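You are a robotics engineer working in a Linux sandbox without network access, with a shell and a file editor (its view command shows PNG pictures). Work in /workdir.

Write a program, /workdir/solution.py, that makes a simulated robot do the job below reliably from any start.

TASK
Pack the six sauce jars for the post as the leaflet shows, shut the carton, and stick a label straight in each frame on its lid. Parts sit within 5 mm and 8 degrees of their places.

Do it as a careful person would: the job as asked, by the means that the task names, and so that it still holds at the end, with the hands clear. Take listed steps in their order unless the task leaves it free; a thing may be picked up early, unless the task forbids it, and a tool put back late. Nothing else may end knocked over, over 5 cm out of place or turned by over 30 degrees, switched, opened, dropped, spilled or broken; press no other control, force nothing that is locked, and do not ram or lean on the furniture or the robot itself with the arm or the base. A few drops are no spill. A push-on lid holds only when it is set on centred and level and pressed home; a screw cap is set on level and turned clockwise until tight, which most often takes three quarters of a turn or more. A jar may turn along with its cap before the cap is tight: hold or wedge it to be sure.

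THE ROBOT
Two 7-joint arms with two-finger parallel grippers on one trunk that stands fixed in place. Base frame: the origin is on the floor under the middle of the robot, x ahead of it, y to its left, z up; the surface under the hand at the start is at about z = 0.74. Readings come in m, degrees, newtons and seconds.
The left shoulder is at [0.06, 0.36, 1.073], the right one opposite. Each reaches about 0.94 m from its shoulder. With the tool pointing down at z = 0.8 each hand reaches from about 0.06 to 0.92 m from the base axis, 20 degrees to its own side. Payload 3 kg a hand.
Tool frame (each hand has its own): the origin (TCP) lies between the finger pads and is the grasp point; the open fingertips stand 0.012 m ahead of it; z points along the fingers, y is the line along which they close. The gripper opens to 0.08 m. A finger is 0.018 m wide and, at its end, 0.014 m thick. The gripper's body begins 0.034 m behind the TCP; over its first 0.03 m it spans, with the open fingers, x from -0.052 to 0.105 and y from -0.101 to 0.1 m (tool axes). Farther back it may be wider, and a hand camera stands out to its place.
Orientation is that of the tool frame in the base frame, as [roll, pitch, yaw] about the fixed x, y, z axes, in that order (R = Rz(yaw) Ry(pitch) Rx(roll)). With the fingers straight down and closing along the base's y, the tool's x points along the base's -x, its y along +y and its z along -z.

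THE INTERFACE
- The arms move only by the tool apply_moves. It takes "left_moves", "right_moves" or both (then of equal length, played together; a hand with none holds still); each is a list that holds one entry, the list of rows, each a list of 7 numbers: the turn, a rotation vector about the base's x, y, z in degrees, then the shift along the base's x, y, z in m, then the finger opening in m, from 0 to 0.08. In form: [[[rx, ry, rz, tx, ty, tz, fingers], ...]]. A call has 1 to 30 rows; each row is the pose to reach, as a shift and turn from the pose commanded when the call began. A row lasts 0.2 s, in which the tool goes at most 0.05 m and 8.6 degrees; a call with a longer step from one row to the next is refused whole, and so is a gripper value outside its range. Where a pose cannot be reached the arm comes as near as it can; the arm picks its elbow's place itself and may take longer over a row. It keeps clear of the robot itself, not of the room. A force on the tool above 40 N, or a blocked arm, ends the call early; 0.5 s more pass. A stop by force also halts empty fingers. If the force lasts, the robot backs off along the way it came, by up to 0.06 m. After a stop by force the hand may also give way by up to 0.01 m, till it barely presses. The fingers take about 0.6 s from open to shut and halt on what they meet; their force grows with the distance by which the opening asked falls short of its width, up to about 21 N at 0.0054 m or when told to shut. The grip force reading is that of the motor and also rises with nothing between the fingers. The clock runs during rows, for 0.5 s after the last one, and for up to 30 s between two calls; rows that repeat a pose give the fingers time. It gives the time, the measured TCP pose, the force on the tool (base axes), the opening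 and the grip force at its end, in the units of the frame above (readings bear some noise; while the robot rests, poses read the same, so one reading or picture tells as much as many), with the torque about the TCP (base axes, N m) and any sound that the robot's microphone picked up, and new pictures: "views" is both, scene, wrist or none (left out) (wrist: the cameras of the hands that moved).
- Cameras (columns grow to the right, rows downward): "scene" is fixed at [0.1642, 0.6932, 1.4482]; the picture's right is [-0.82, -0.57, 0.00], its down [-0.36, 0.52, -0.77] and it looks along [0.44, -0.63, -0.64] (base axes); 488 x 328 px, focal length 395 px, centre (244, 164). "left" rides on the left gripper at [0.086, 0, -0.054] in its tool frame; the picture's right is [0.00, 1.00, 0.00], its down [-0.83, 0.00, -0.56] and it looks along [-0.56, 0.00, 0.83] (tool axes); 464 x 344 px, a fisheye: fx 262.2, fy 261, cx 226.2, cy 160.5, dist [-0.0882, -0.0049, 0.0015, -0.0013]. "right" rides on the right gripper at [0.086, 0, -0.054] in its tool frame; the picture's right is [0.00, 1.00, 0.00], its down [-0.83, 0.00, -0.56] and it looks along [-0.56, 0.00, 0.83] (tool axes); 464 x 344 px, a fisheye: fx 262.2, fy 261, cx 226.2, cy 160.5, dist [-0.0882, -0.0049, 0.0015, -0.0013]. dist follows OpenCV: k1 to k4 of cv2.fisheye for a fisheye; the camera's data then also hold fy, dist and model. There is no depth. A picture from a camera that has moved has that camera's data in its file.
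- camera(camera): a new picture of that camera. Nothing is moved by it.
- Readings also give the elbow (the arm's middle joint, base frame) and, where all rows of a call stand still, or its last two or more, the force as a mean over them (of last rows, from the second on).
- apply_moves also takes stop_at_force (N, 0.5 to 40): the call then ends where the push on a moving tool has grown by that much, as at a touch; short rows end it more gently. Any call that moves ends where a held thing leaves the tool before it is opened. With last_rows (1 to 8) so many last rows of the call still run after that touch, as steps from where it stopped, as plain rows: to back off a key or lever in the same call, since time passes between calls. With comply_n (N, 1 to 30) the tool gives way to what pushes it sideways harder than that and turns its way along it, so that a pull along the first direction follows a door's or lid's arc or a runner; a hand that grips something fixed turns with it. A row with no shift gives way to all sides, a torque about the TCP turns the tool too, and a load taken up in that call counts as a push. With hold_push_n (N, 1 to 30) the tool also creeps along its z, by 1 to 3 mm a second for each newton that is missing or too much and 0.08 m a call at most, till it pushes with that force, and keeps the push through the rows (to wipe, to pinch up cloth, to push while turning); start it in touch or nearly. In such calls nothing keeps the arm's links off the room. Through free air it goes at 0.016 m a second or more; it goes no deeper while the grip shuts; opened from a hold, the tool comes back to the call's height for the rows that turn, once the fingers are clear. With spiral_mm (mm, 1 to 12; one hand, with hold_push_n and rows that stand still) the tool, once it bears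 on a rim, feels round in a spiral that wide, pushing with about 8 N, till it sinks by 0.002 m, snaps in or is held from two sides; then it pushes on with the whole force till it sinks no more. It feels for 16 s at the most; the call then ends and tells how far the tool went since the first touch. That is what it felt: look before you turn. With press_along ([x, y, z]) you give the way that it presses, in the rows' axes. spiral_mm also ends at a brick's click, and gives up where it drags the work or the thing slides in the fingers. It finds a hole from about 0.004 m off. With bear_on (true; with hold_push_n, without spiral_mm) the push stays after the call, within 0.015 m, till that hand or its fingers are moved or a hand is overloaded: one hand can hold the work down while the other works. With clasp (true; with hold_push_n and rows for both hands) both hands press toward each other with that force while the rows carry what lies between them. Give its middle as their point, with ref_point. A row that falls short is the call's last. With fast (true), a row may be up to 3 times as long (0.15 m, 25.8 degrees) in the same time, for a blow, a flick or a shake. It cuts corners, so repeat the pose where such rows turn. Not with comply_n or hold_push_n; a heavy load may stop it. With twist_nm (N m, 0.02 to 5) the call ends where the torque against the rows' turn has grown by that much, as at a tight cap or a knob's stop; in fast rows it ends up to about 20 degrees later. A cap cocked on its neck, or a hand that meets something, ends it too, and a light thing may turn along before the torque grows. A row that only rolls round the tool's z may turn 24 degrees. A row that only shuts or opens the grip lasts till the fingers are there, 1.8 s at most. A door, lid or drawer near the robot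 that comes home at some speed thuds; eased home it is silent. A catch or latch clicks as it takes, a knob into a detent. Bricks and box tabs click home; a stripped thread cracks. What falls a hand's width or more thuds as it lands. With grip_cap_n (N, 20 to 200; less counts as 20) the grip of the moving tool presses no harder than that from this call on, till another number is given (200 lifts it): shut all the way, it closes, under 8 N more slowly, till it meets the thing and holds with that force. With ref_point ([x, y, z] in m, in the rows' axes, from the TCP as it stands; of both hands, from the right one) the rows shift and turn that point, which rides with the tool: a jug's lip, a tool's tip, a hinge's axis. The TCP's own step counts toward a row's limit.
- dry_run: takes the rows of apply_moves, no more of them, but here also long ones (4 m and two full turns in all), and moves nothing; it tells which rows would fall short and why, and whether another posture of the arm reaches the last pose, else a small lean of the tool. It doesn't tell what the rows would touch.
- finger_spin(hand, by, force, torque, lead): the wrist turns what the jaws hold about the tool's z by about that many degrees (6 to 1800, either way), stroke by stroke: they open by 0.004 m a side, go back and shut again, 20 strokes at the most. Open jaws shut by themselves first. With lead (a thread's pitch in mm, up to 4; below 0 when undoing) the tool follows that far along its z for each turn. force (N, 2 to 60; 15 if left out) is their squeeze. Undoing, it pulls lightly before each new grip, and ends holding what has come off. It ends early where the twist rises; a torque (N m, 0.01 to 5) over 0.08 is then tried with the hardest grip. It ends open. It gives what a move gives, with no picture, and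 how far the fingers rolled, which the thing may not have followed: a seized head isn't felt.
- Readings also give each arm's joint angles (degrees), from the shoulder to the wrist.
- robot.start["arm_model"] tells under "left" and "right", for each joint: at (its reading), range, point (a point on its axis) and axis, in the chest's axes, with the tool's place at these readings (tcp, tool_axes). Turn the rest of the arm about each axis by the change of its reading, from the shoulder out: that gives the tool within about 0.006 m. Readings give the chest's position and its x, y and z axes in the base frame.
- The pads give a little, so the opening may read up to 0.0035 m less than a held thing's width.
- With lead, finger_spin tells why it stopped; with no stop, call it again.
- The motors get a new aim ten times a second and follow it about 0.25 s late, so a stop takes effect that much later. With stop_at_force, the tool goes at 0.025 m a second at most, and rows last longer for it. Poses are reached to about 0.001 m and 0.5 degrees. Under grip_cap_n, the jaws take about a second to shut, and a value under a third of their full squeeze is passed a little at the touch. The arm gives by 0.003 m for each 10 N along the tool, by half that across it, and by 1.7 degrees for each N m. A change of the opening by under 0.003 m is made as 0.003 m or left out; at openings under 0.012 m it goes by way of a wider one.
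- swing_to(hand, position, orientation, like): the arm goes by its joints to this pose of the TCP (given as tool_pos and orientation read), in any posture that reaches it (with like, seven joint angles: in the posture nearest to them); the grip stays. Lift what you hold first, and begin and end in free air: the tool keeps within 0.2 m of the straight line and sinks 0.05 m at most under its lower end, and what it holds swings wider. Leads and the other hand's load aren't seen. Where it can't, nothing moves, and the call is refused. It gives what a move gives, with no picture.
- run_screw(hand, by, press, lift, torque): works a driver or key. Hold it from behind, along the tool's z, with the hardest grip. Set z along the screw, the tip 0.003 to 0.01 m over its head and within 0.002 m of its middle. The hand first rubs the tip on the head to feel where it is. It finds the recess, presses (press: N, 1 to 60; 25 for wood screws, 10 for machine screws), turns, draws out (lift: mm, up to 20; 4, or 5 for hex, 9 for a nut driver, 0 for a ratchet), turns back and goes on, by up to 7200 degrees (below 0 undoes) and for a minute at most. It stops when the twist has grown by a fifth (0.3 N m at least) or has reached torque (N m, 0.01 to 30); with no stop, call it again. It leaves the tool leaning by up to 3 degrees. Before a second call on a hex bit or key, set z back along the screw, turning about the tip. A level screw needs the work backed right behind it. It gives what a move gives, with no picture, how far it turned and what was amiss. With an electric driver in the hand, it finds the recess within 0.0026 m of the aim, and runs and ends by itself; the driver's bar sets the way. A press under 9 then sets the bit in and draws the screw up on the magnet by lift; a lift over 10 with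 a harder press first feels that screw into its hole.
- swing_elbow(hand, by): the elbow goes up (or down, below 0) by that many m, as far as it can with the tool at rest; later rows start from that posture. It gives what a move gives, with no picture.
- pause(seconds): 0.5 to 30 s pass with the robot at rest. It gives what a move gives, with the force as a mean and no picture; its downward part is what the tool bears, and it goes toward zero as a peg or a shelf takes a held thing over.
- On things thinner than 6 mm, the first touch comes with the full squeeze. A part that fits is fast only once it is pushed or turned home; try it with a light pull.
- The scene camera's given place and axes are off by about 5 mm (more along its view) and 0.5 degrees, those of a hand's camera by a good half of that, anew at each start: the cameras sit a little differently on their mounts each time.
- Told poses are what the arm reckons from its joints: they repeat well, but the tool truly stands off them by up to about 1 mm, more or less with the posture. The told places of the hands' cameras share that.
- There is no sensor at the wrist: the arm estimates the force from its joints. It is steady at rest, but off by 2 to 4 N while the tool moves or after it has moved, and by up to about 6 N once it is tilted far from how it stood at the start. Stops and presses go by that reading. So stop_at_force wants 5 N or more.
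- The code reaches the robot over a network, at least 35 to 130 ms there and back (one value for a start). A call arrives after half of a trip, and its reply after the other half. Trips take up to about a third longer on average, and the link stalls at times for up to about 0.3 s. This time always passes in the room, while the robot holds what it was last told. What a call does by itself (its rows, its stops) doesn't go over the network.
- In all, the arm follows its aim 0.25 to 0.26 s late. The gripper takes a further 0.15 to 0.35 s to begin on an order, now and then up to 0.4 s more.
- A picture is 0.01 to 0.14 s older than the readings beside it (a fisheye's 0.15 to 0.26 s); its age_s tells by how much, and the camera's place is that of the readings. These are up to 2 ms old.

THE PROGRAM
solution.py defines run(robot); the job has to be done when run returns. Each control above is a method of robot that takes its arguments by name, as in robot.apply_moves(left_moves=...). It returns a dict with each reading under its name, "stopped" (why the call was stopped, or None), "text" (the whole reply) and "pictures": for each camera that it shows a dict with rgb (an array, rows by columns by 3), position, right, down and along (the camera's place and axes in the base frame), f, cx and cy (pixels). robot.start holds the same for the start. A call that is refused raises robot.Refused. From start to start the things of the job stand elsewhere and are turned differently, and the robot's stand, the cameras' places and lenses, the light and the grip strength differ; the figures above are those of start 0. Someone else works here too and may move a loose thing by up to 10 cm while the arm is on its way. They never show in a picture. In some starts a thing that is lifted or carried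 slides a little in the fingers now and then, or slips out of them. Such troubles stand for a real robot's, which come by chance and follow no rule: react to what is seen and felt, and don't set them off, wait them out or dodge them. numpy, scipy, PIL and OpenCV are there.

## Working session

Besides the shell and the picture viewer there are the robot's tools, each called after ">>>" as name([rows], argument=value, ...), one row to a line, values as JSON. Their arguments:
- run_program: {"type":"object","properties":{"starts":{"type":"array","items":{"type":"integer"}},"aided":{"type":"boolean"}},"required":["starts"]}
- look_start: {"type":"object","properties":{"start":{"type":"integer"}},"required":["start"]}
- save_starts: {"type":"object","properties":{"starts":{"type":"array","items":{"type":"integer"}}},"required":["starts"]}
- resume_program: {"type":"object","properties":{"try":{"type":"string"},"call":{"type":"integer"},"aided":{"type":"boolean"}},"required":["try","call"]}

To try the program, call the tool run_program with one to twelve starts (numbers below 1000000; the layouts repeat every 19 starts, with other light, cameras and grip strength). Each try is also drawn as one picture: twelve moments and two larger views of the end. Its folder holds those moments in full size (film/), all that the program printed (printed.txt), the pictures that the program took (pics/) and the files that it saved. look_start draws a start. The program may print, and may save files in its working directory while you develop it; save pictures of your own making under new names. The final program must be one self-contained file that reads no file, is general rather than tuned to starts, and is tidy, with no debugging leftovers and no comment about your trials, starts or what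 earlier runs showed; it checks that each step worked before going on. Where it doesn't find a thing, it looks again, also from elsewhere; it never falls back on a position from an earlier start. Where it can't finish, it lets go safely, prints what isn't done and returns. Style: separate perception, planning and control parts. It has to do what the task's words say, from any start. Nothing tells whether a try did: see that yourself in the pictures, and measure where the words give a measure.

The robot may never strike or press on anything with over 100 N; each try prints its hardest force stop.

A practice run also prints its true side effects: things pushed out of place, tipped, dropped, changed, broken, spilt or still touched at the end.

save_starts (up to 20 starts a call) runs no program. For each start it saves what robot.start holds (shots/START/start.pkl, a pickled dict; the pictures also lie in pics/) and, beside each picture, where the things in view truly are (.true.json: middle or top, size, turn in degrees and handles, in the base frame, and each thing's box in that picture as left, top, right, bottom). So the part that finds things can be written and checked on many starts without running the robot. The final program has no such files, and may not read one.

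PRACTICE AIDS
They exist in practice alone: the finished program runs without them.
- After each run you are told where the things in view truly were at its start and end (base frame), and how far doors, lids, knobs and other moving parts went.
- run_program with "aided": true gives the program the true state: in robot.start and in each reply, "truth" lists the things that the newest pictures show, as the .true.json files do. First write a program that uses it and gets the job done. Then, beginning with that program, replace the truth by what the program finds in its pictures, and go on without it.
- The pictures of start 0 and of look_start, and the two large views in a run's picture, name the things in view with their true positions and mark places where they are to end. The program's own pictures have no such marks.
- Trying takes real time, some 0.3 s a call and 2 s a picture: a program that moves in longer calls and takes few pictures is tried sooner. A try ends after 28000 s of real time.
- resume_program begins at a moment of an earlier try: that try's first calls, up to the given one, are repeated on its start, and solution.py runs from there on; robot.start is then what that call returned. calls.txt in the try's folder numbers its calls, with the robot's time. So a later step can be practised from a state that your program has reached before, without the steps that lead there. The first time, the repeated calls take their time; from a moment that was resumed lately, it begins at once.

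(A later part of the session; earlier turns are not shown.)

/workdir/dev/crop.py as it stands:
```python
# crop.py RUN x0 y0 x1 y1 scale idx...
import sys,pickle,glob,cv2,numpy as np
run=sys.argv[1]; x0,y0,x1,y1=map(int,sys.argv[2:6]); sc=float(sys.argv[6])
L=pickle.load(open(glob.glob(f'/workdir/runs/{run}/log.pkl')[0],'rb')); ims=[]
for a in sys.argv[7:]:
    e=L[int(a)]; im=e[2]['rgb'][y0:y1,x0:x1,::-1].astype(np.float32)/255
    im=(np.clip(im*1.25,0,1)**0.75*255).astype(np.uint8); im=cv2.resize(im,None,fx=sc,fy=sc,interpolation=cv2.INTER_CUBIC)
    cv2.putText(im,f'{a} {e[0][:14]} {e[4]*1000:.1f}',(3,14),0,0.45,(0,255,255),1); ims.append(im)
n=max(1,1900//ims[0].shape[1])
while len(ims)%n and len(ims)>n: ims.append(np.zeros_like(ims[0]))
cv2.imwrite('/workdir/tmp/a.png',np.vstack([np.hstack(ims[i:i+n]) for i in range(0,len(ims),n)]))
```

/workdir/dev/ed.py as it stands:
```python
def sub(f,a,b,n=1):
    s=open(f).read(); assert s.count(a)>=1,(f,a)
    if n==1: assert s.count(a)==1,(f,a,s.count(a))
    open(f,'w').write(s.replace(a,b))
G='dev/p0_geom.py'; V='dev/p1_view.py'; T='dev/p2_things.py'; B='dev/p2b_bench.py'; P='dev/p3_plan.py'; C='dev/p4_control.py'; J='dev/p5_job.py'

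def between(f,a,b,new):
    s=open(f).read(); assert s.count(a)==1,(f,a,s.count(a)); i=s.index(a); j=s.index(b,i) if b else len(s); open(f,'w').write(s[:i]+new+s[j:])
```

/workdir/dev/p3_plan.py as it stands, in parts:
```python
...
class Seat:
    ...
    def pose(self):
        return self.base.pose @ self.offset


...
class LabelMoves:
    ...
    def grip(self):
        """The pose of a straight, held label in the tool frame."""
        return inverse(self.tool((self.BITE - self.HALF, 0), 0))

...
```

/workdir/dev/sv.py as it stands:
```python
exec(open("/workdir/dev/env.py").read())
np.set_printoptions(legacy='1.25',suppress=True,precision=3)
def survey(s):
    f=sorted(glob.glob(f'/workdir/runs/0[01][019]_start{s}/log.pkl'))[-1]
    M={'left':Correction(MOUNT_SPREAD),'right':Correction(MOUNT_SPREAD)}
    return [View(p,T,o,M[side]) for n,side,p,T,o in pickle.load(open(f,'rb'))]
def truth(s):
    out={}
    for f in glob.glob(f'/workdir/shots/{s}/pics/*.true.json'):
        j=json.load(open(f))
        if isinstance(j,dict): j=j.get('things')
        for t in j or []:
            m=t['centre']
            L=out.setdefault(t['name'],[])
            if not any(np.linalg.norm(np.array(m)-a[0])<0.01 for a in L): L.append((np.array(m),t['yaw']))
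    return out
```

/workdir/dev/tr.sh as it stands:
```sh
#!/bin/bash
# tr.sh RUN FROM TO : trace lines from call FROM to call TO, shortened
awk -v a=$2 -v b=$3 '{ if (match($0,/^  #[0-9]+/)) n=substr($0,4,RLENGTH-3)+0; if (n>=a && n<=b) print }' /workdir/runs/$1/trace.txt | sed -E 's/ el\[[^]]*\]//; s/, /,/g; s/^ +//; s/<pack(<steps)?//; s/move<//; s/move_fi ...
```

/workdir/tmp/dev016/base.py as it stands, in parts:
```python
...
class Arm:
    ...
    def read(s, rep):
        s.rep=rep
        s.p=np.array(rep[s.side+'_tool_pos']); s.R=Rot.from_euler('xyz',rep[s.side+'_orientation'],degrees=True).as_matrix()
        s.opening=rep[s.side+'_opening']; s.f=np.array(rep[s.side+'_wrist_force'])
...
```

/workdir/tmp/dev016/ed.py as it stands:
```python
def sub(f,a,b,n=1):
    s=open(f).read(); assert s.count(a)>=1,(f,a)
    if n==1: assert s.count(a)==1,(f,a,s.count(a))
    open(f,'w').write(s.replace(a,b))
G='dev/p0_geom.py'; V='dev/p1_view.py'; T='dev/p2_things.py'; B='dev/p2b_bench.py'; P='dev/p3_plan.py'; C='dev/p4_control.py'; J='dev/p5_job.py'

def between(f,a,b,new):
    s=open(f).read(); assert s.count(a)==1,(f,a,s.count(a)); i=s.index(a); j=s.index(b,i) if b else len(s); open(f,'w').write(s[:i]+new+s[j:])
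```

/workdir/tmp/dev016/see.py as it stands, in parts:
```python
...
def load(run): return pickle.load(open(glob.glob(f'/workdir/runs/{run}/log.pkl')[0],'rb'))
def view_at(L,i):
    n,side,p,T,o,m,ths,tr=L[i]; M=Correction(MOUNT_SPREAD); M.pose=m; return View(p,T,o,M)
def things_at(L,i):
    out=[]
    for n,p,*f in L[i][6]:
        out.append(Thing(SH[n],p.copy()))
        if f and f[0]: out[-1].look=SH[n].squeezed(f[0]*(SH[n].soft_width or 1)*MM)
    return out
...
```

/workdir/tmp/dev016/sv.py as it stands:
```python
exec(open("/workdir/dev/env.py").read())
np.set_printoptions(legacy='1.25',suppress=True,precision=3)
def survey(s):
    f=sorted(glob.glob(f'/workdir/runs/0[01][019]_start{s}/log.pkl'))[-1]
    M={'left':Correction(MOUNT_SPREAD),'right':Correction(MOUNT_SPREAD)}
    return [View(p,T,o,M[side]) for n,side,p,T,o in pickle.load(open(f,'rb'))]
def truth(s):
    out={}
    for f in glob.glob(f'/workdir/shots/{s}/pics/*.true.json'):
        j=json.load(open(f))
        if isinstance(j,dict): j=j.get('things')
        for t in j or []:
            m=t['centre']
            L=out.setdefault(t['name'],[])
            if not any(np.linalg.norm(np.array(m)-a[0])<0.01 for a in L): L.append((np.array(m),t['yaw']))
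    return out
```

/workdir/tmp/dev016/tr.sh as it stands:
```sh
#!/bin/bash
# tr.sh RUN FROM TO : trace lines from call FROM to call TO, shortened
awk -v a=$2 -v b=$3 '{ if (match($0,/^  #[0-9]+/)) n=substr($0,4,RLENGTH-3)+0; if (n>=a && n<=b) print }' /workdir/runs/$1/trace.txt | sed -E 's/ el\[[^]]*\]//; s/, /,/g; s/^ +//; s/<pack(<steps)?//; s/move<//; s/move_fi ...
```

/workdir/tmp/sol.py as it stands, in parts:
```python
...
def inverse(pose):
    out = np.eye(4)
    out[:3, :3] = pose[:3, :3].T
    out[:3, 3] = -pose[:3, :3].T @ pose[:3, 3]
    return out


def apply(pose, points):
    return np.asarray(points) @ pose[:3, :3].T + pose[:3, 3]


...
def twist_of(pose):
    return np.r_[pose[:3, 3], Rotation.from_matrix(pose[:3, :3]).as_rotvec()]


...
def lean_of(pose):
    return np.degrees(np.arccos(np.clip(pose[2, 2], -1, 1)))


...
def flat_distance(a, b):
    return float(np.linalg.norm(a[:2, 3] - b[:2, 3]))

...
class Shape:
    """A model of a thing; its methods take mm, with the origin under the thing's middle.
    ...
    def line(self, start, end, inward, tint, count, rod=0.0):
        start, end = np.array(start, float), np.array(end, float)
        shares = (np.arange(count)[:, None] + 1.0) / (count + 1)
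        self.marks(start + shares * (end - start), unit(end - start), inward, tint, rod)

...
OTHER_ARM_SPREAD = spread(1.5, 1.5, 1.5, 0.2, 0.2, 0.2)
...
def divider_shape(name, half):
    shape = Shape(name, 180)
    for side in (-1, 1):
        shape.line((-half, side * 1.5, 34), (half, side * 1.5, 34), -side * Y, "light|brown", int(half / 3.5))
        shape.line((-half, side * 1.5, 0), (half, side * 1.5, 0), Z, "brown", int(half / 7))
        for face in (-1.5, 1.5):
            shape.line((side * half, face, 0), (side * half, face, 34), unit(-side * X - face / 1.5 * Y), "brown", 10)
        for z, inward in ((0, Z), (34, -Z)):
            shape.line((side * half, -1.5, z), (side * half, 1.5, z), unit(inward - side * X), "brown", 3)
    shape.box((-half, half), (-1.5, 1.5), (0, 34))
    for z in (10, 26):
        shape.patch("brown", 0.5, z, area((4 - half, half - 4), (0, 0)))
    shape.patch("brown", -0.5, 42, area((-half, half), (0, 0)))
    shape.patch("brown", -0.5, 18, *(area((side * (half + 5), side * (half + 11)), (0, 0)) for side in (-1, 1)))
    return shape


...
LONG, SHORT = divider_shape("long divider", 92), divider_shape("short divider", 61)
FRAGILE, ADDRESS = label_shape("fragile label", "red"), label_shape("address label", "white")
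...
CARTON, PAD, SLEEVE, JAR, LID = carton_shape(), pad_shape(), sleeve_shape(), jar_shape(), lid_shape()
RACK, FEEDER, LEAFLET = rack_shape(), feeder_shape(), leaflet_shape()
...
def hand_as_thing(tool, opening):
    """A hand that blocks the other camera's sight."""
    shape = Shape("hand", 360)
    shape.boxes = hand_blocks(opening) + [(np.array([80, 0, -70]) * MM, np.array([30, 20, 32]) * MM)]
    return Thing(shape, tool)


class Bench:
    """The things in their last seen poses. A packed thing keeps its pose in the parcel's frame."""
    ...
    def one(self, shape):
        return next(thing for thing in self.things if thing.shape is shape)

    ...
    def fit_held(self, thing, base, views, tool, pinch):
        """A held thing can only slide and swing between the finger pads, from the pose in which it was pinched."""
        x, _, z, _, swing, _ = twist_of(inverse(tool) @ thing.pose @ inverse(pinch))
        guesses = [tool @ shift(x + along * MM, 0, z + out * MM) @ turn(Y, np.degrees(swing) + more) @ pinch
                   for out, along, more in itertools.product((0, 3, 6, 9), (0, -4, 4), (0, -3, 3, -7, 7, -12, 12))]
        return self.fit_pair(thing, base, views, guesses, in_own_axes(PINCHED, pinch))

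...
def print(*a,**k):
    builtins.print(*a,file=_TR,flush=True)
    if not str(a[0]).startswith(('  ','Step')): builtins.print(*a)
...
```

View /workdir/runs/020_start13/film.png

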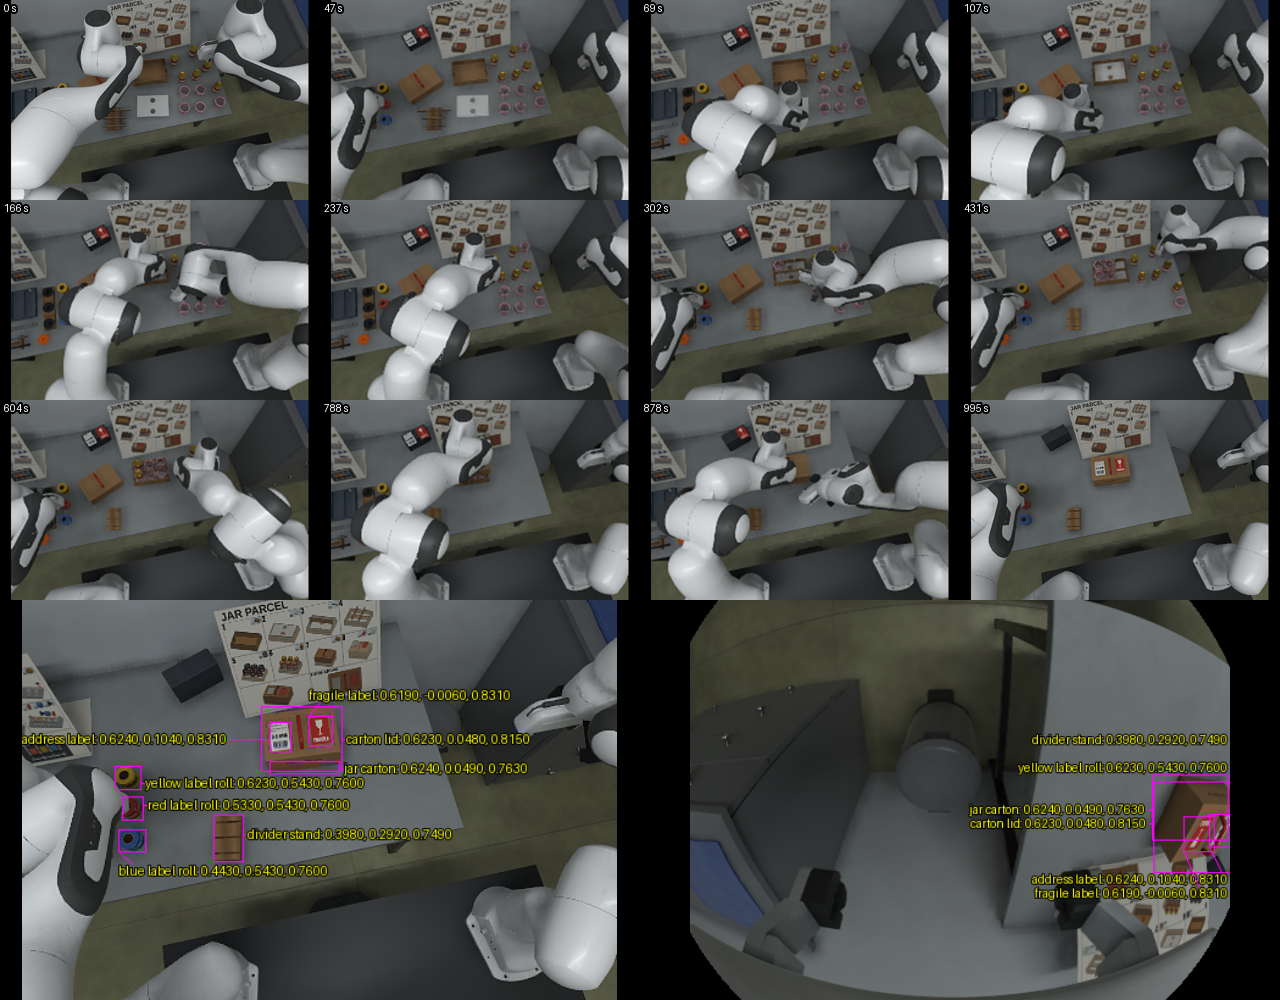

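```bash
cd /workdir; grep PIC runs/020_start13/trace.txt | awk '{print $1,$3,$4,$5}' | tr '\n' ';'; python3 dev/crop.py 020_start13 130 20 380 270 1.5 3 4 6 7 8 9 10 11 12 13
```

```text
#4 0 l views<locate_parcel<aim;#5 1 r watch<views<locate_parcel;#7 2 l move<lay<leaflet_steps;#9 3 l move<lay<leaflet_steps;#11 4 l move<lay<leaflet_steps;#13 5 l move<lay<leaflet_steps;#15 6 l move_fingers<lay<leaflet_steps;#17 7 l move_fingers<lay<leaflet_steps;#19 8 l move<lay<leaflet_steps;#21 9 l move_fingers<set_fingers<lay;#23 10 l move<lay<leaflet_steps;#25 11 l move_fingers<set_fingers<lay;#36 12 l views<press_on<leaflet_steps;#37 13 r watch<views<press_on;#40 14 l locate<approach<peel;#50 15 l views<locate_parcel<aim;#51 16 r watch<views<locate_parcel;#53 17 l move<lay<stick;#55 18 l move<lay<stick;#57 19 l move<lay<stick;#59 20 l move<lay<stick;#61 21 l move_fingers<lay<stick;#63 22 l move_fingers<lay<stick;#65 23 l move<lay<stick;#67 24 l move<lay<stick;#69 25 l move_fingers<set_fingers<lay;#71 26 l move<lay<stick;#73 27 l move_fingers<set_fingers<lay;#84 28 l views<press_on<stick;#85 29 r watch<views<press_on;
```

View /workdir/tmp/a.png

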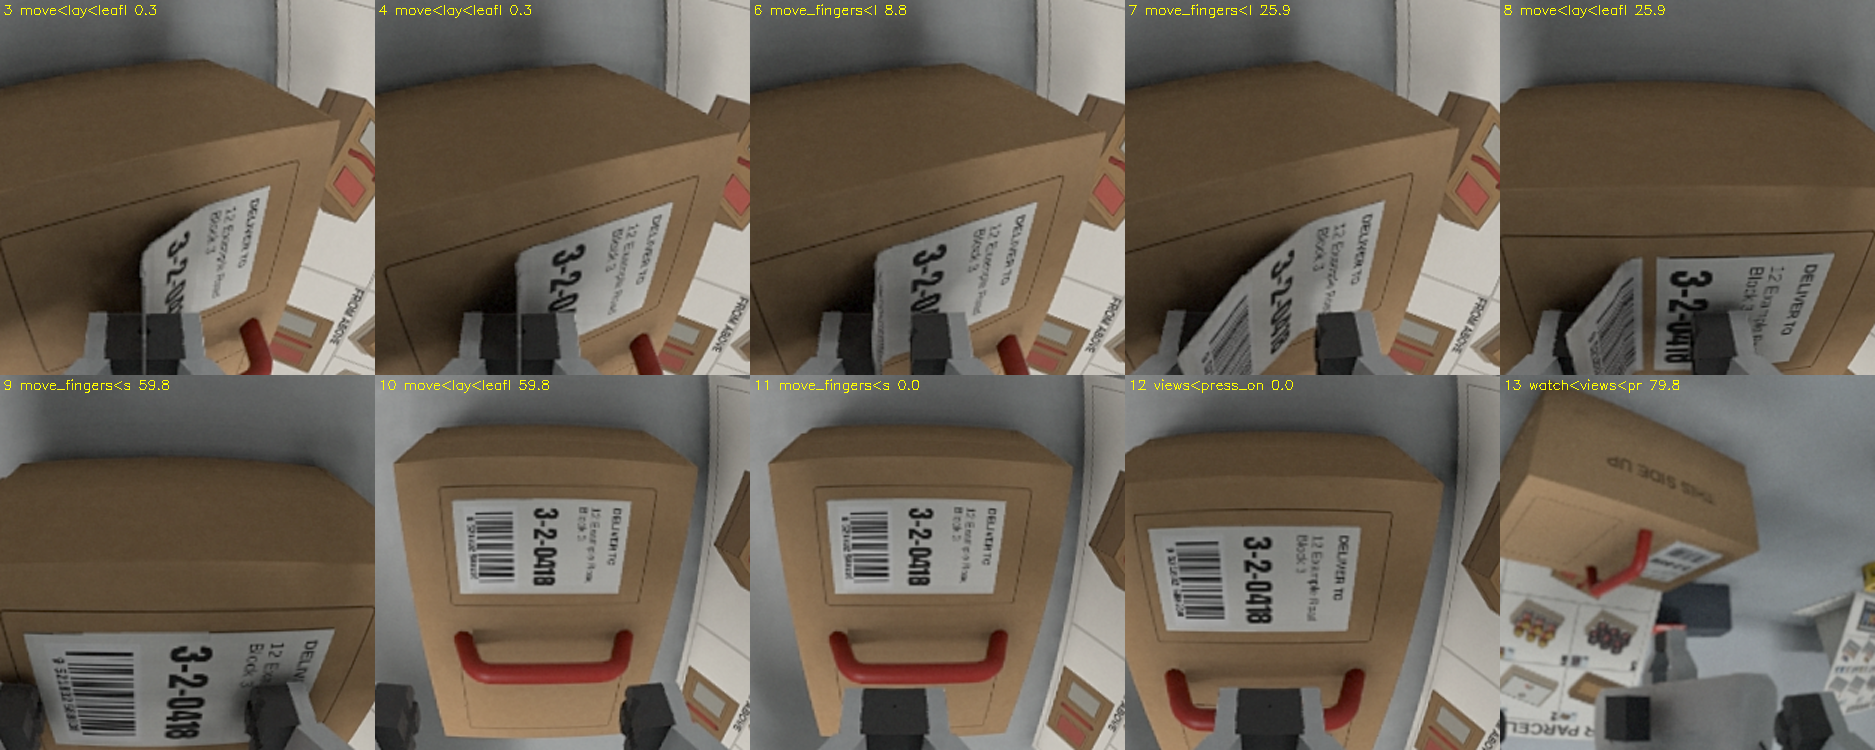

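```bash
cd /workdir; python3 dev/crop.py 020_start13 130 20 380 270 1.5 15 17 18 19 21 22 23 24 25 26
```

```text
(no output)
```

View /workdir/tmp/a.png

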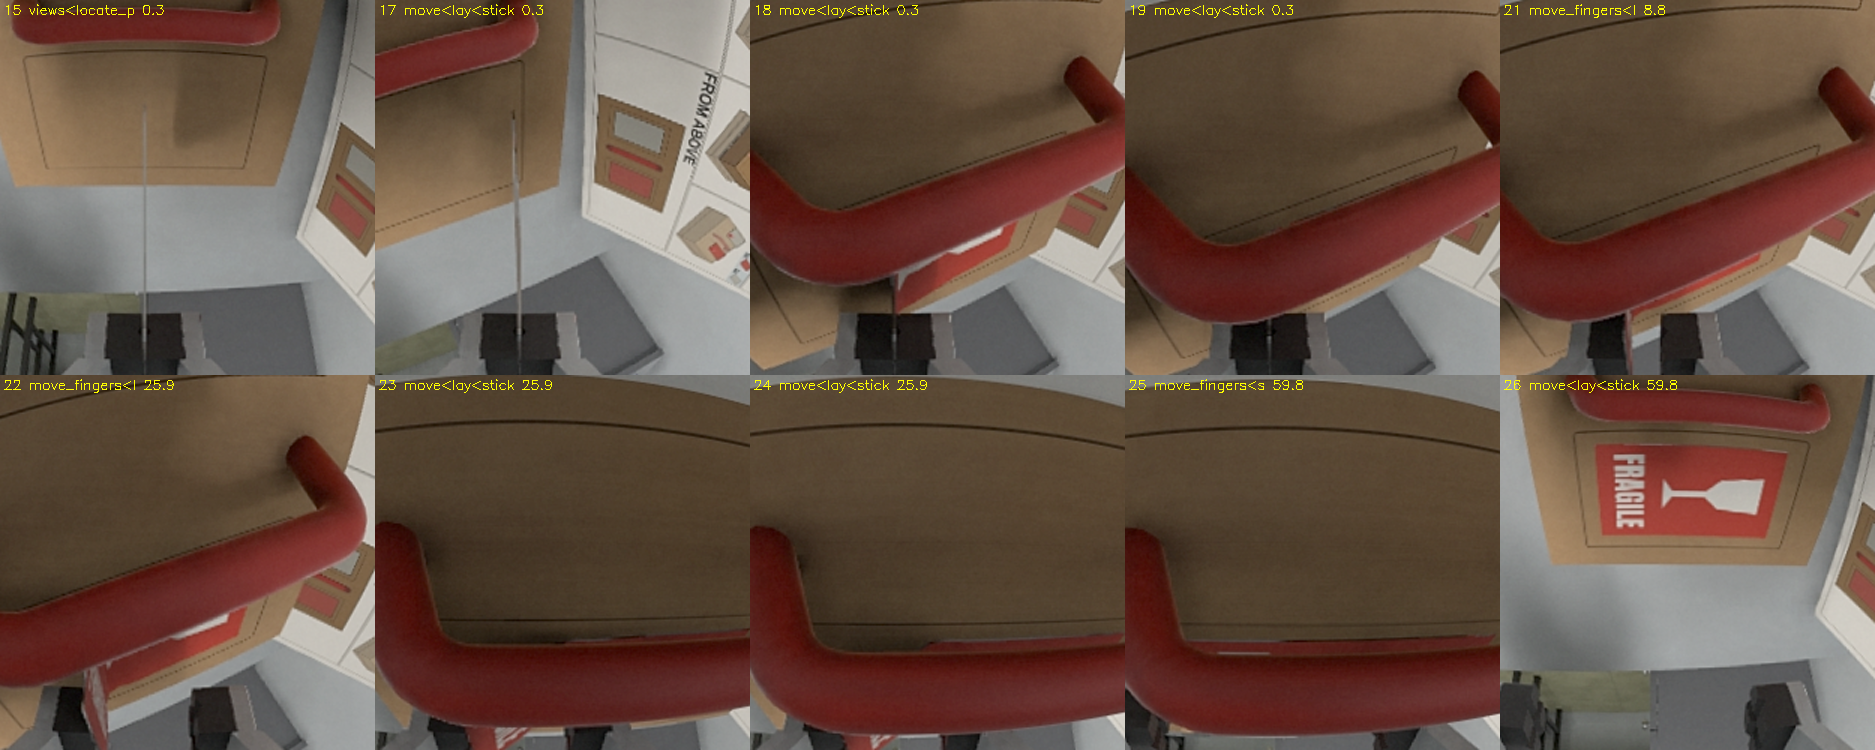

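```bash
cd /workdir; cat > dev/t12.py <<'EOF'
# offline: statistics of in-hand fits with variants; t12.py variantfile kinds runs...
import sys,time
var=sys.argv[1]; only=sys.argv[2].split(','); runs=sys.argv[3:]; sys.argv=['x']
exec(open('dev/see.py').read())
if var!='-': exec(open(var).read())
SH={s.name:s for s in (CARTON,PAD,RACK,SLEEVE,JAR,LID,FEEDER,LEAFLET,LONG,SHORT,FRAGILE,ADDRESS)}
SURE=0.3
def true_of(tr,thing):
    name={'carton':'jar carton','lid':'carton lid'}.get(thing.shape.name,thing.shape.name)
    mid=apply(thing.pose,[0,0,{'lid':0.051}.get(thing.shape.name,thing.shape.tops[:,2].max()/2)])
    c=[t for t in tr or [] if t['name']==name]
    if not c: return np.zeros(3)*np.nan,0
    t=min(c,key=lambda t:np.linalg.norm(np.array(t['centre'])-mid))
    return (np.array(t['centre'])-mid)@thing.pose[:3,:3]*1000,t['tilt']
R=[]
for run in runs:
    L=load(run); key=None; n=0
    for i,(nm,side,p,T,o,m,ths,tr) in enumerate(L):
        held=[k for k,th in enumerate(ths) if len(th)>2 and th[2]]
        if not held: key=None
        if nm.startswith('watch') or not held: continue
        b=Bench(); b.things=things_at(L,i); part=b.things[held[0]]
        if not any(w in part.shape.name for w in only): continue
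        if key!=held[0]: key=held[0]; pinch=inverse(T)@part.pose; grip=pinch; n=0
        n+=1
        if n>3: continue
        views=[view_at(L,i)]
        if i+1<len(L) and L[i+1][0].startswith('watch'):
            w=view_at(L,i+1); w.stance.freedom=OTHER_ARM_SPREAD; w.in_the_way=[hand_as_thing(T,o)]; views.append(w)
        part.pose=T@grip
        base=min([t for t in b.things if t.shape is SLEEVE],key=lambda t:flat_distance(t.pose,part.pose)) if part.shape is JAR else b.one(CARTON)
        ok=b.fit_held(part,base,views,T,pinch); grip=inverse(T)@part.pose
        e,tilt=true_of(tr,part); tw=twist_of(grip@inverse(pinch))
        R.append((part.support,*e,lean_of(part.pose)-tilt))
        if np.abs(e).max()>1.8 or part.support<0.55 or abs(R[-1][-1])>1.5: print(run,i,part.shape.name[:7],f'{part.support:.2f}/{part.marks_seen}','slide',np.round(tw[:3]*1000,1),np.round(np.degrees(tw[4]),1),'err',np.round(e,1),'tilt %.1f vs %d'%(lean_of(part.pose),tilt))
R=np.array(R); R=R[np.abs(np.nan_to_num(R[:,1:4])).max(axis=1)<20]
print(len(R),'support pct',np.round(np.percentile(R[:,0],[0,10,50]),2),'mean',np.round(np.nanmean(R[:,1:],axis=0),2),'median abs',np.round(np.nanmedian(np.abs(R[:,1:]),axis=0),2),'rms',np.round(np.sqrt(np.nanmean(R[:,1:]**2,axis=0)),2))
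EOF
cat > tmp/v1.py <<'EOF'
LONG.held_tint=SHORT.held_tint="light|dark|brown"
EOF
RUNS="018_start2 018_start13 018_start8 018_start16 016_start1 016_start7 016_start2 016_start13"
(python3 dev/t12.py - div $RUNS > tmp/o0.txt 2>&1 &); python3 dev/t12.py tmp/v1.py div $RUNS > tmp/o1.txt 2>&1; sleep 3; cat tmp/o0.txt; echo; cat tmp/o1.txt
```

```text
018_start13 38 short d 0.86/80 slide [ 1.2 -0.1 -1.7] 0.9 err [ 2.   0.2 -0.8] tilt 1.1 vs 0
016_start2 31 short d 0.80/84 slide [-1.   0.3  0.7] 0.3 err [-1.9 -0.4  0.9] tilt 0.3 vs 0
016_start2 41 short d 0.87/68 slide [ 1.9 -0.4 -1.5] 1.9 err [ 0.9  0.9 -1. ] tilt 2.1 vs 0
016_start13 30 short d 0.92/88 slide [0.  0.5 1.4] -1.6 err [ 0.8 -0.3  0.1] tilt 1.4 vs 3
54 support pct [0.8  0.82 0.91] mean [ 0.1   0.27 -0.09  0.27] median abs [0.66 0.34 0.31 0.43] rms [0.87 0.51 0.49 0.67]
```

```bash
cd /workdir; sleep 10; cat tmp/o0.txt; pgrep -f t12.py
```

```text
018_start13 22 long di 0.63/100 slide [ 1.2 -0.3 -0.7] 0.1 err [ 2.4  0.5 -0.1] tilt 0.3 vs 0
018_start13 38 short d 0.48/79 slide [ 0.8 -0.2 -1.1] 0.1 err [ 1.4  0.3 -0.7] tilt 0.3 vs 0
018_start8 41 short d 0.54/76 slide [1.3 0.  0.6] -1.1 err [0.2 0.2 0.1] tilt 0.9 vs 0
018_start8 43 short d 0.60/83 slide [-0.7  0.1  5.8] 8.3 err [-0.5  0.1  9.7] tilt 8.5 vs 0
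018_start8 45 short d 0.65/55 slide [-1.6 -0.2  2.3] 6.8 err [-1.4  0.1  5.4] tilt 0.9 vs 8
018_start16 30 short d 0.56/72 slide [ 4.4  0.1 -0.9] -0.3 err [ 4.1  0.3 -0.5] tilt 0.2 vs 0
018_start16 40 short d 0.45/75 slide [ 0.1  0.1 -1. ] 3.1 err [ 0.4  0.1 -0.8] tilt 3.2 vs 3
018_start16 42 short d 0.53/75 slide [ 0.6 -0.  -1.2] 4.0 err [ 0.7  0.4 -1.1] tilt 4.1 vs 3
018_start16 44 short d 0.51/78 slide [ 4.6  0.  -0.8] 2.8 err [ 4.5  0.4 -1.1] tilt 2.9 vs 3
018_start16 48 short d 0.46/72 slide [-0.1  0.1 -1.5] 0.5 err [ 0.1  0.7 -0.9] tilt 0.7 vs 0
016_start1 24 long di 0.56/77 slide [ 0.1 -0.1  0.8] 0.9 err [-0.6 -0.2  1.8] tilt 1.2 vs 0
016_start1 30 short d 0.71/78 slide [ 2.4  0.1 -0.1] 0.6 err [ 2.3 -0.7 -0.4] tilt 0.7 vs 0
016_start2 31 short d 0.61/75 slide [-1.9  0.4  0.7] 0.4 err [-2.8 -0.5  0.8] tilt 0.4 vs 0
54 support pct [0.45 0.54 0.71] mean [0.28 0.31 0.1  0.25] median abs [0.65 0.4  0.39 0.43] rms [1.25 0.54 1.62 1.6 ]
```

```bash
cd /workdir; python3 - <<'EOF'
exec(open('dev/ed.py').read())
sub(T,'''    shape = Shape(name, 180)
    for side in (-1, 1):
        shape.line((-half, side * 1.5, 34)''','''    shape = Shape(name, 180, held_tint="light|dark|brown")
    for side in (-1, 1):
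        shape.line((-half, side * 1.5, 34)''')
EOF
cat > tmp/v1.py <<'EOF'
SLEEVE.held_tint="pink|mauve|light"
EOF
RUNS="018_start2 018_start13 018_start8 016_start1 016_start7"
(python3 dev/t12.py - sleeve $RUNS > tmp/o0.txt 2>&1 &); python3 dev/t12.py tmp/v1.py sleeve $RUNS > tmp/o1.txt 2>&1; sleep 6; cat tmp/o0.txt; echo; cat tmp/o1.txt; python3 dev/see.py 018_start13 2 74- 74+ 84- 84+
```

```text
018_start2 72 net sle 0.56/43 slide [0.8 0.3 0.4] -0.6 err [ 0.6  0.1 -2.7] tilt 0.5 vs 0
018_start13 74 net sle 0.48/46 slide [ 1.3 -0.5 -0.4] -0.1 err [ 0.4  0.5 -0.6] tilt 0.3 vs 0
018_start13 84 net sle 0.53/45 slide [0.5 0.2 0.3] 0.5 err [-2.   0.1 -1.8] tilt 0.6 vs 0
018_start8 73 net sle 0.67/45 slide [ 2.4  0.3 -1.1] -0.3 err [ 2.3  0.1 -2.1] tilt 0.3 vs 0
018_start8 83 net sle 0.73/45 slide [ 2.   0.1 -1.3] -0.6 err [ 0.8  0.1 -2.5] tilt 0.6 vs 0
016_start1 72 net sle 0.57/47 slide [ 1.4  0.4 -1.4] -0.1 err [ 1.3 -1.  -2.2] tilt 0.2 vs 0
016_start7 62 net sle 0.65/46 slide [ 2.1 -0.1 -2.5] -1.1 err [ 1.4  0.5 -2.6] tilt 1.0 vs 0
62 support pct [0.48 0.57 0.68] mean [ 0.41 -0.   -0.86  0.21] median abs [0.77 0.35 0.79 0.3 ] rms [0.94 0.45 1.07 0.41]

018_start2 57 net sle 0.67/46 slide [ 3.  -0.4 -0.3] -0.8 err [ 2.3  1.  -3.1] tilt 0.8 vs 0
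018_start2 58 net sle 0.67/45 slide [ 2.8 -0.3  0. ] -0.9 err [ 2.7  0.2 -3.1] tilt 0.9 vs 0
018_start2 67 net sle 0.68/41 slide [ 1.9  0.3 -1.3] -0.4 err [ 0.9 -0.5 -2.1] tilt 0.4 vs 0
018_start2 68 net sle 0.70/40 slide [ 2.3  0.2 -1.8] -0.8 err [ 2.  -0.6 -2.8] tilt 1.3 vs 0
018_start2 72 net sle 0.70/43 slide [0.9 0.4 0.2] -0.7 err [ 0.8  0.1 -2.9] tilt 0.6 vs 0
018_start2 81 net sle 0.55/44 slide [ 0.5  0.4 -0.2] -0.0 err [ 0.6 -0.5 -0.7] tilt 0.2 vs 0
018_start13 48 net sle 0.78/40 slide [ 2.7  0.  -2.7] -1.3 err [ 2.2  0.4 -3. ] tilt 1.4 vs 0
018_start13 49 net sle 0.80/40 slide [ 2.5  0.1 -2.6] -1.3 err [ 2.3 -0.2 -3. ] tilt 1.4 vs 0
018_start13 83 net sle 0.64/45 slide [ 0.8  0.2 -0.2] 0.1 err [-1.1  0.3 -1.9] tilt 0.2 vs 0
018_start13 84 net sle 0.69/45 slide [ 2.2  0.2 -1.6] -0.8 err [-0.8  0.1 -3.7] tilt 0.7 vs 0
018_start8 62 net sle 0.62/45 slide [ 2.2  0.1 -1.3] -0.6 err [ 2.3 -0.3 -1.4] tilt 0.9 vs 0
018_start8 63 net sle 0.73/45 slide [ 2.7 -0.1 -1.8] -1.1 err [ 2.4  0.1 -2.1] tilt 1.4 vs 0
018_start8 68 net sle 0.73/48 slide [-3.5 -0.1  8.5] 11.3 err [-0.7  0.   7.1] tilt 11.3 vs 0
018_start8 73 net sle 0.71/45 slide [ 2.8  0.3 -1.6] -0.6 err [ 2.5  0.1 -2.6] tilt 0.7 vs 0
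018_start8 77 net sle 0.46/46 slide [ 0.3 -0.2  0. ] -0.3 err [ 0.5 -0.  -1. ] tilt 0.5 vs 0
018_start8 83 net sle 0.73/45 slide [ 2.2  0.1 -1.4] -0.9 err [ 0.9  0.2 -2.6] tilt 0.9 vs 0
016_start1 59 net sle 0.54/46 slide [ 2.3  0.6 -2.1] -0.6 err [ 1.1 -0.2 -2.4] tilt 0.6 vs 0
016_start1 67 net sle 0.55/47 slide [ 2.7  0.2 -2.1] -0.7 err [ 2.2 -0.3 -2.1] tilt 0.6 vs 0
016_start1 71 net sle 0.55/47 slide [ 1.1  0.2 -1.4] -0.1 err [ 1.4  0.  -2.3] tilt 0.2 vs 0
016_start1 72 net sle 0.70/47 slide [ 2.1  0.5 -2.1] -0.4 err [ 1.8 -1.  -2.9] tilt 0.5 vs 0
016_start7 62 net sle 0.77/47 slide [ 2.1 -0.  -2.4] -1.0 err [ 1.4  0.4 -2.6] tilt 0.9 vs 0
62 support pct [0.46 0.58 0.71] mean [ 0.65 -0.01 -1.17  0.52] median abs [0.87 0.33 1.12 0.4 ] rms [1.21 0.45 1.85 1.55]
```

```bash
cd /workdir; dev/tr.sh 018_start2 28 44 210; echo; grep -n "slipped" runs/018_start13/trace.txt; sed -n 520,545p runs/018_start13/trace.txt | sed -E 's/ el\[[^]]*\]//' | cut -c1-220; ls runs/018_start13; cat runs/018_start13/*.txt | grep -i "side eff" | head
```

```text
#28 t61.1 l travel<approach n8 [516.0 137.4 865.5 | 180 -0.1 -160.6] e[0.1,-0.1,0.5] F[-0.2,-0.2,1.0] op0.0481 gf0.0 
#29 PIC 12 l locate<approach<pick
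confirm pad -> True sup 1.00/96 [515.9 137.3 740.0 | 0 0 19.3] moved [0 -0.1 0 | 0 0.0 0] TRUE-est [0.1,0.7,0] yaw -0.3
#30 t63.5 l approach<pick n8 [515.2 137.7 785.5 | 180 -0.1 -160.6] e[-0.7,0.4,-0.5] F[1.2,-0.8,1.0] op0.0481 gf0.0 
#31 PIC 13 l pick<fetch_one
confirm pad -> True sup 1.00/73 [516.0 137.4 740.0 | 0 0 19.3] moved [0.1 0.1 0 | 0 0 0] TRUE-est [0,0.6,0] yaw -0.3
confirm pad -> True sup 1.00/169 [516.0 137.4 740.0 | 0 0.0 19.3] moved [-0.1 0 0 | 0 0.0 0] TRUE-est [0,0.6,0] yaw -0.3
#32 t66.1 l pick<fetch n10 [516.4 137.3 753.9 | 180 -0.1 -160.6] e[0.4,-0.1,-0.1] F[1.0,0.5,2.1] op0.0481 gf0.1 
#33 t68.6 l set_fingers<pick n2 [516.3 137.4 753.8 | 180 -0.1 -160.6] e[0.2,0,-0.2] F[1.1,0.5,2.1] op0.0247 gf8.5 
#34 t70.0 l pick<fetch n7 [515.7 137.8 773.7 | 180 0 -160.6] e[-0.5,0.4,-0.2] F[0.6,1.3,-0.7] op0.0144 gf0.0 ['stopped in row 6 (left hand): the held thing left the tool; the commanded pose is now the measured 
Setback: the pad slipped out of the fingers.
#35 t71.2 l set_fingers<back_off n2 [515.9 137.6 773.7 | 180 0 -160.6] e[0.2,-0.2,0] F[1.5,0.8,-0.6] op0.0284 gf0.1 
#36 t75.9 l back_off<recovering n21 [515.7 137.5 864.8 | 180 0 -160.6] e[-0.2,-0.1,-0.2] F[-0.3,1.1,0.2] op0.0284 gf0.1 
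#37 t77.5 r back_off<recovering n5 [419.6 -460.4 1049.8 | 180 -0.2 -179.7] e[-0.4,0,-0.3] F[-1.3,-3.4,-1.8] op0.0799 gf0.1 
#38 PIC 14 l locate_one<g
confirm pad -> True sup 1.00/96 [515.7 137.8 740.0 | 0 0.0 20.0] moved [-0.1 0.5 0 | 0 0 0.7] TRUE-est [0.3,0.2,0] yaw 0.0
#39 t78.8 l travel<approach n3 [515.7 137.4 864.8 | 180 0 -160.1] e[0,-0.4,-0.2] F[0.2,0.5,0.1] op0.0484 gf0.1 
#40 PIC 15 l locate<approach<pick
confirm pad -> True sup 1.00/96 [515.7 137.6 740.0 | 0 0.0 19.9] moved [-0.1 -0.2 0 | 0 0 0] TRUE-est [0.3,0.4,0] yaw 0.1
#41 t81.1 l approach<pick n8 [515.1 137.4 786.1 | 180 0 -160.1] e[-0.6,-0.2,0.1] F[0,0.7,2.1] op0.0484 gf0.1 
#42 PIC 16 l pick<fetch_one
confirm pad -> True sup 1.00/76 [515.6 137.7 740.0 | 0 0.0 20.0] moved [0 0 0 | 0 0.0 0] TRUE-est [0.4,0.3,0] yaw 0.0
confirm pad -> True sup 1.00/172 [515.7 137.7 740.0 | 0 0.0 19.9] moved [0 0 0 | 0 0 0] TRUE-est [0.3,0.3,0] yaw 0.1
#43 t83.7 l pick<fetch n10 [516.0 138.1 754.1 | 180 0 -160.1] e[0.3,0.4,0.1] F[0.6,0.9,1.5] op0.0484 gf0.0 
#44 t85.7 l set_fingers<pick n2 [516.0 138.1 754.0 | 180 0 -160.1] e[0.2,0.3,0] F[0.5,0.9,1.4] op0.0247 gf4.7 

530:Setback: the sauce jar slipped out of the fingers.
  #265 PIC 96 r locate<approach<pick
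    confirm sauce jar -> True sup 0.81/74 [548.7 -194.6 740.0 | -0.0 -0.0 -0.0] moved [0.1 -0.1 0.0 | 0.0 -0.0 0.0] TRUE-est [-1.7, -1.4, 0.0] yaw 0.0
  #266 t600.3 r move<approach<pick n6 [548.2 -194.4 834.8 | 179.9 0.0 165.1] e[-0.5, 0.2, -0.2] F[0.0, 1.2, -0.1] op0.0598 gf0.0 
  #267 PIC 97 r pick<fetch<pack_one
    confirm sauce jar -> True sup 0.88/76 [548.9 -195.0 740.0 | 0.0 -0.0 -15.0] moved [0.2 -0.4 0.0 | 0.0 -0.0 0.0] TRUE-est [-1.9, -1.0, -0.0] yaw 0.0
    confirm sauce jar -> True sup 0.83/151 [548.8 -194.8 740.0 | 0.0 -0.0 -15.0] moved [-0.1 0.2 0.0 | 0.0 -0.0 0.0] TRUE-est [-1.8, -1.2, -0.0] yaw 0.0
  #268 t603.0 r move<pick<fetch n10 [548.8 -194.9 802.6 | 179.9 0.0 165.1] e[-0.0, -0.1, -0.4] F[-0.9, -0.7, 0.7] op0.0598 gf0.0 
  #269 t604.4 r move_fingers<set_fingers<pick n2 [548.8 -195.1 802.7 | 179.9 0.1 165.0] e[-0.0, -0.3, -0.2] F[-1.2, -1.6, 1.2] op0.0427 gf44.1 
  #270 t606.3 r move<pick<fetch n7 [548.6 -194.8 823.1 | 179.9 0.0 165.1] e[-0.2, 0.1, 0.3] F[-1.0, -0.7, -2.4] op0.0427 gf44.7 
  #271 t607.6 r move<travel<carry n18 [548.5 -194.6 885.4 | 179.8 0.1 165.1] e[-110.6, -243.2, -17.6] F[-0.1, -0.1, 0.0] op0.0297 gf0.1 ['stopped in row 4 (right hand): the held thing left the tool; the commanded pose is
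Setback: the sauce jar slipped out of the fingers.
  #272 t608.9 r move_fingers<set_fingers<back_off n2 [548.6 -194.9 885.8 | 179.8 0.1 165.1] e[0.1, -0.3, 0.4] F[0.1, -0.6, -0.2] op0.0437 gf0.0 
  #273 t610.5 r move<back_off<recovering n5 [548.5 -194.6 895.3 | 179.8 0.1 165.0] e[-0.1, 0.3, -0.5] F[-0.4, -0.1, -0.1] op0.0437 gf0.2 
  #274 t612.0 l move<back_off<recovering n5 [418.8 500.2 1050.8 | -179.9 0.2 -180.0] e[-0.4, 0.0, 0.6] F[2.0, 0.0, -1.7] op0.0801 gf0.1 
  #275 PIC 98 r locate<pack_one<g
    confirm sauce jar -> True sup 0.79/73 [548.1 -195.8 740.0 | 0.0 -0.0 -15.0] moved [-0.4 -1.2 0.0 | -0.0 -0.0 -0.0] TRUE-est [-2.1, -1.2, -0.0] yaw 0.0
  #276 t621.9 r move<travel<approach n5 [548.1 -196.1 865.0 | 179.8 0.1 165.0] e[-0.0, -0.3, 0.0] F[-1.0, -0.2, 0.6] op0.0598 gf0.0 
  #277 PIC 99 r locate<approach<pick
    confirm sauce jar -> True sup 0.83/75 [548.4 -195.9 740.0 | 0.0 -0.0 -15.0] moved [0.2 -0.0 0.0 | 0.0 -0.0 -0.0] TRUE-est [-2.4, -1.1, -0.0] yaw 0.0
  #278 t626.5 r move<approach<pick n6 [548.0 -196.2 834.9 | -180.0 0.0 165.0] e[-0.4, -0.3, -0.1] F[-0.2, 0.6, 0.9] op0.0598 gf0.0 
  #279 PIC 100 r pick<fetch<pack_one
    confirm sauce jar -> True sup 0.84/75 [548.6 -196.1 740.0 | 0.0 -0.0 -15.0] moved [0.3 -0.1 0.0 | 0.0 -0.0 0.0] TRUE-est [-2.6, -0.9, -0.0] yaw 0.0
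    confirm sauce jar -> True sup 0.83/150 [548.5 -196.0 740.0 | 0.0 -0.0 -15.0] moved [-0.1 0.0 0.0 | 0.0 -0.0 0.0] TRUE-est [-2.5, -1.0, -0.0] yaw 0.0
  #280 t629.3 r move<pick<fetch n10 [548.4 -196.3 802.8 | -180.0 0.0 165.0] e[-0.1, -0.3, -0.2] F[-1.6, -0.2, 0.4] op0.0598 gf0.1 
  #281 t630.6 r move_fingers<set_fingers<pick n2 [548.5 -196.2 802.9 | 179.9 0.0 165.0] e[0.0, -0.1, -0.0] F[-1.3, -0.2, 0.2] op0.0423 gf44.3 
  #282 t632.6 r move<pick<fetch n7 [548.3 -196.1 822.7 | -180.0 0.0 165.0] e[-0.2, 0.0, -0.2] F[-0.8, -0.8, -1.8] op0.0423 gf43.9 
calls.txt
film
film.png
log.pkl
pics
printed.txt
solution.py
states.pkl
trace.txt
```

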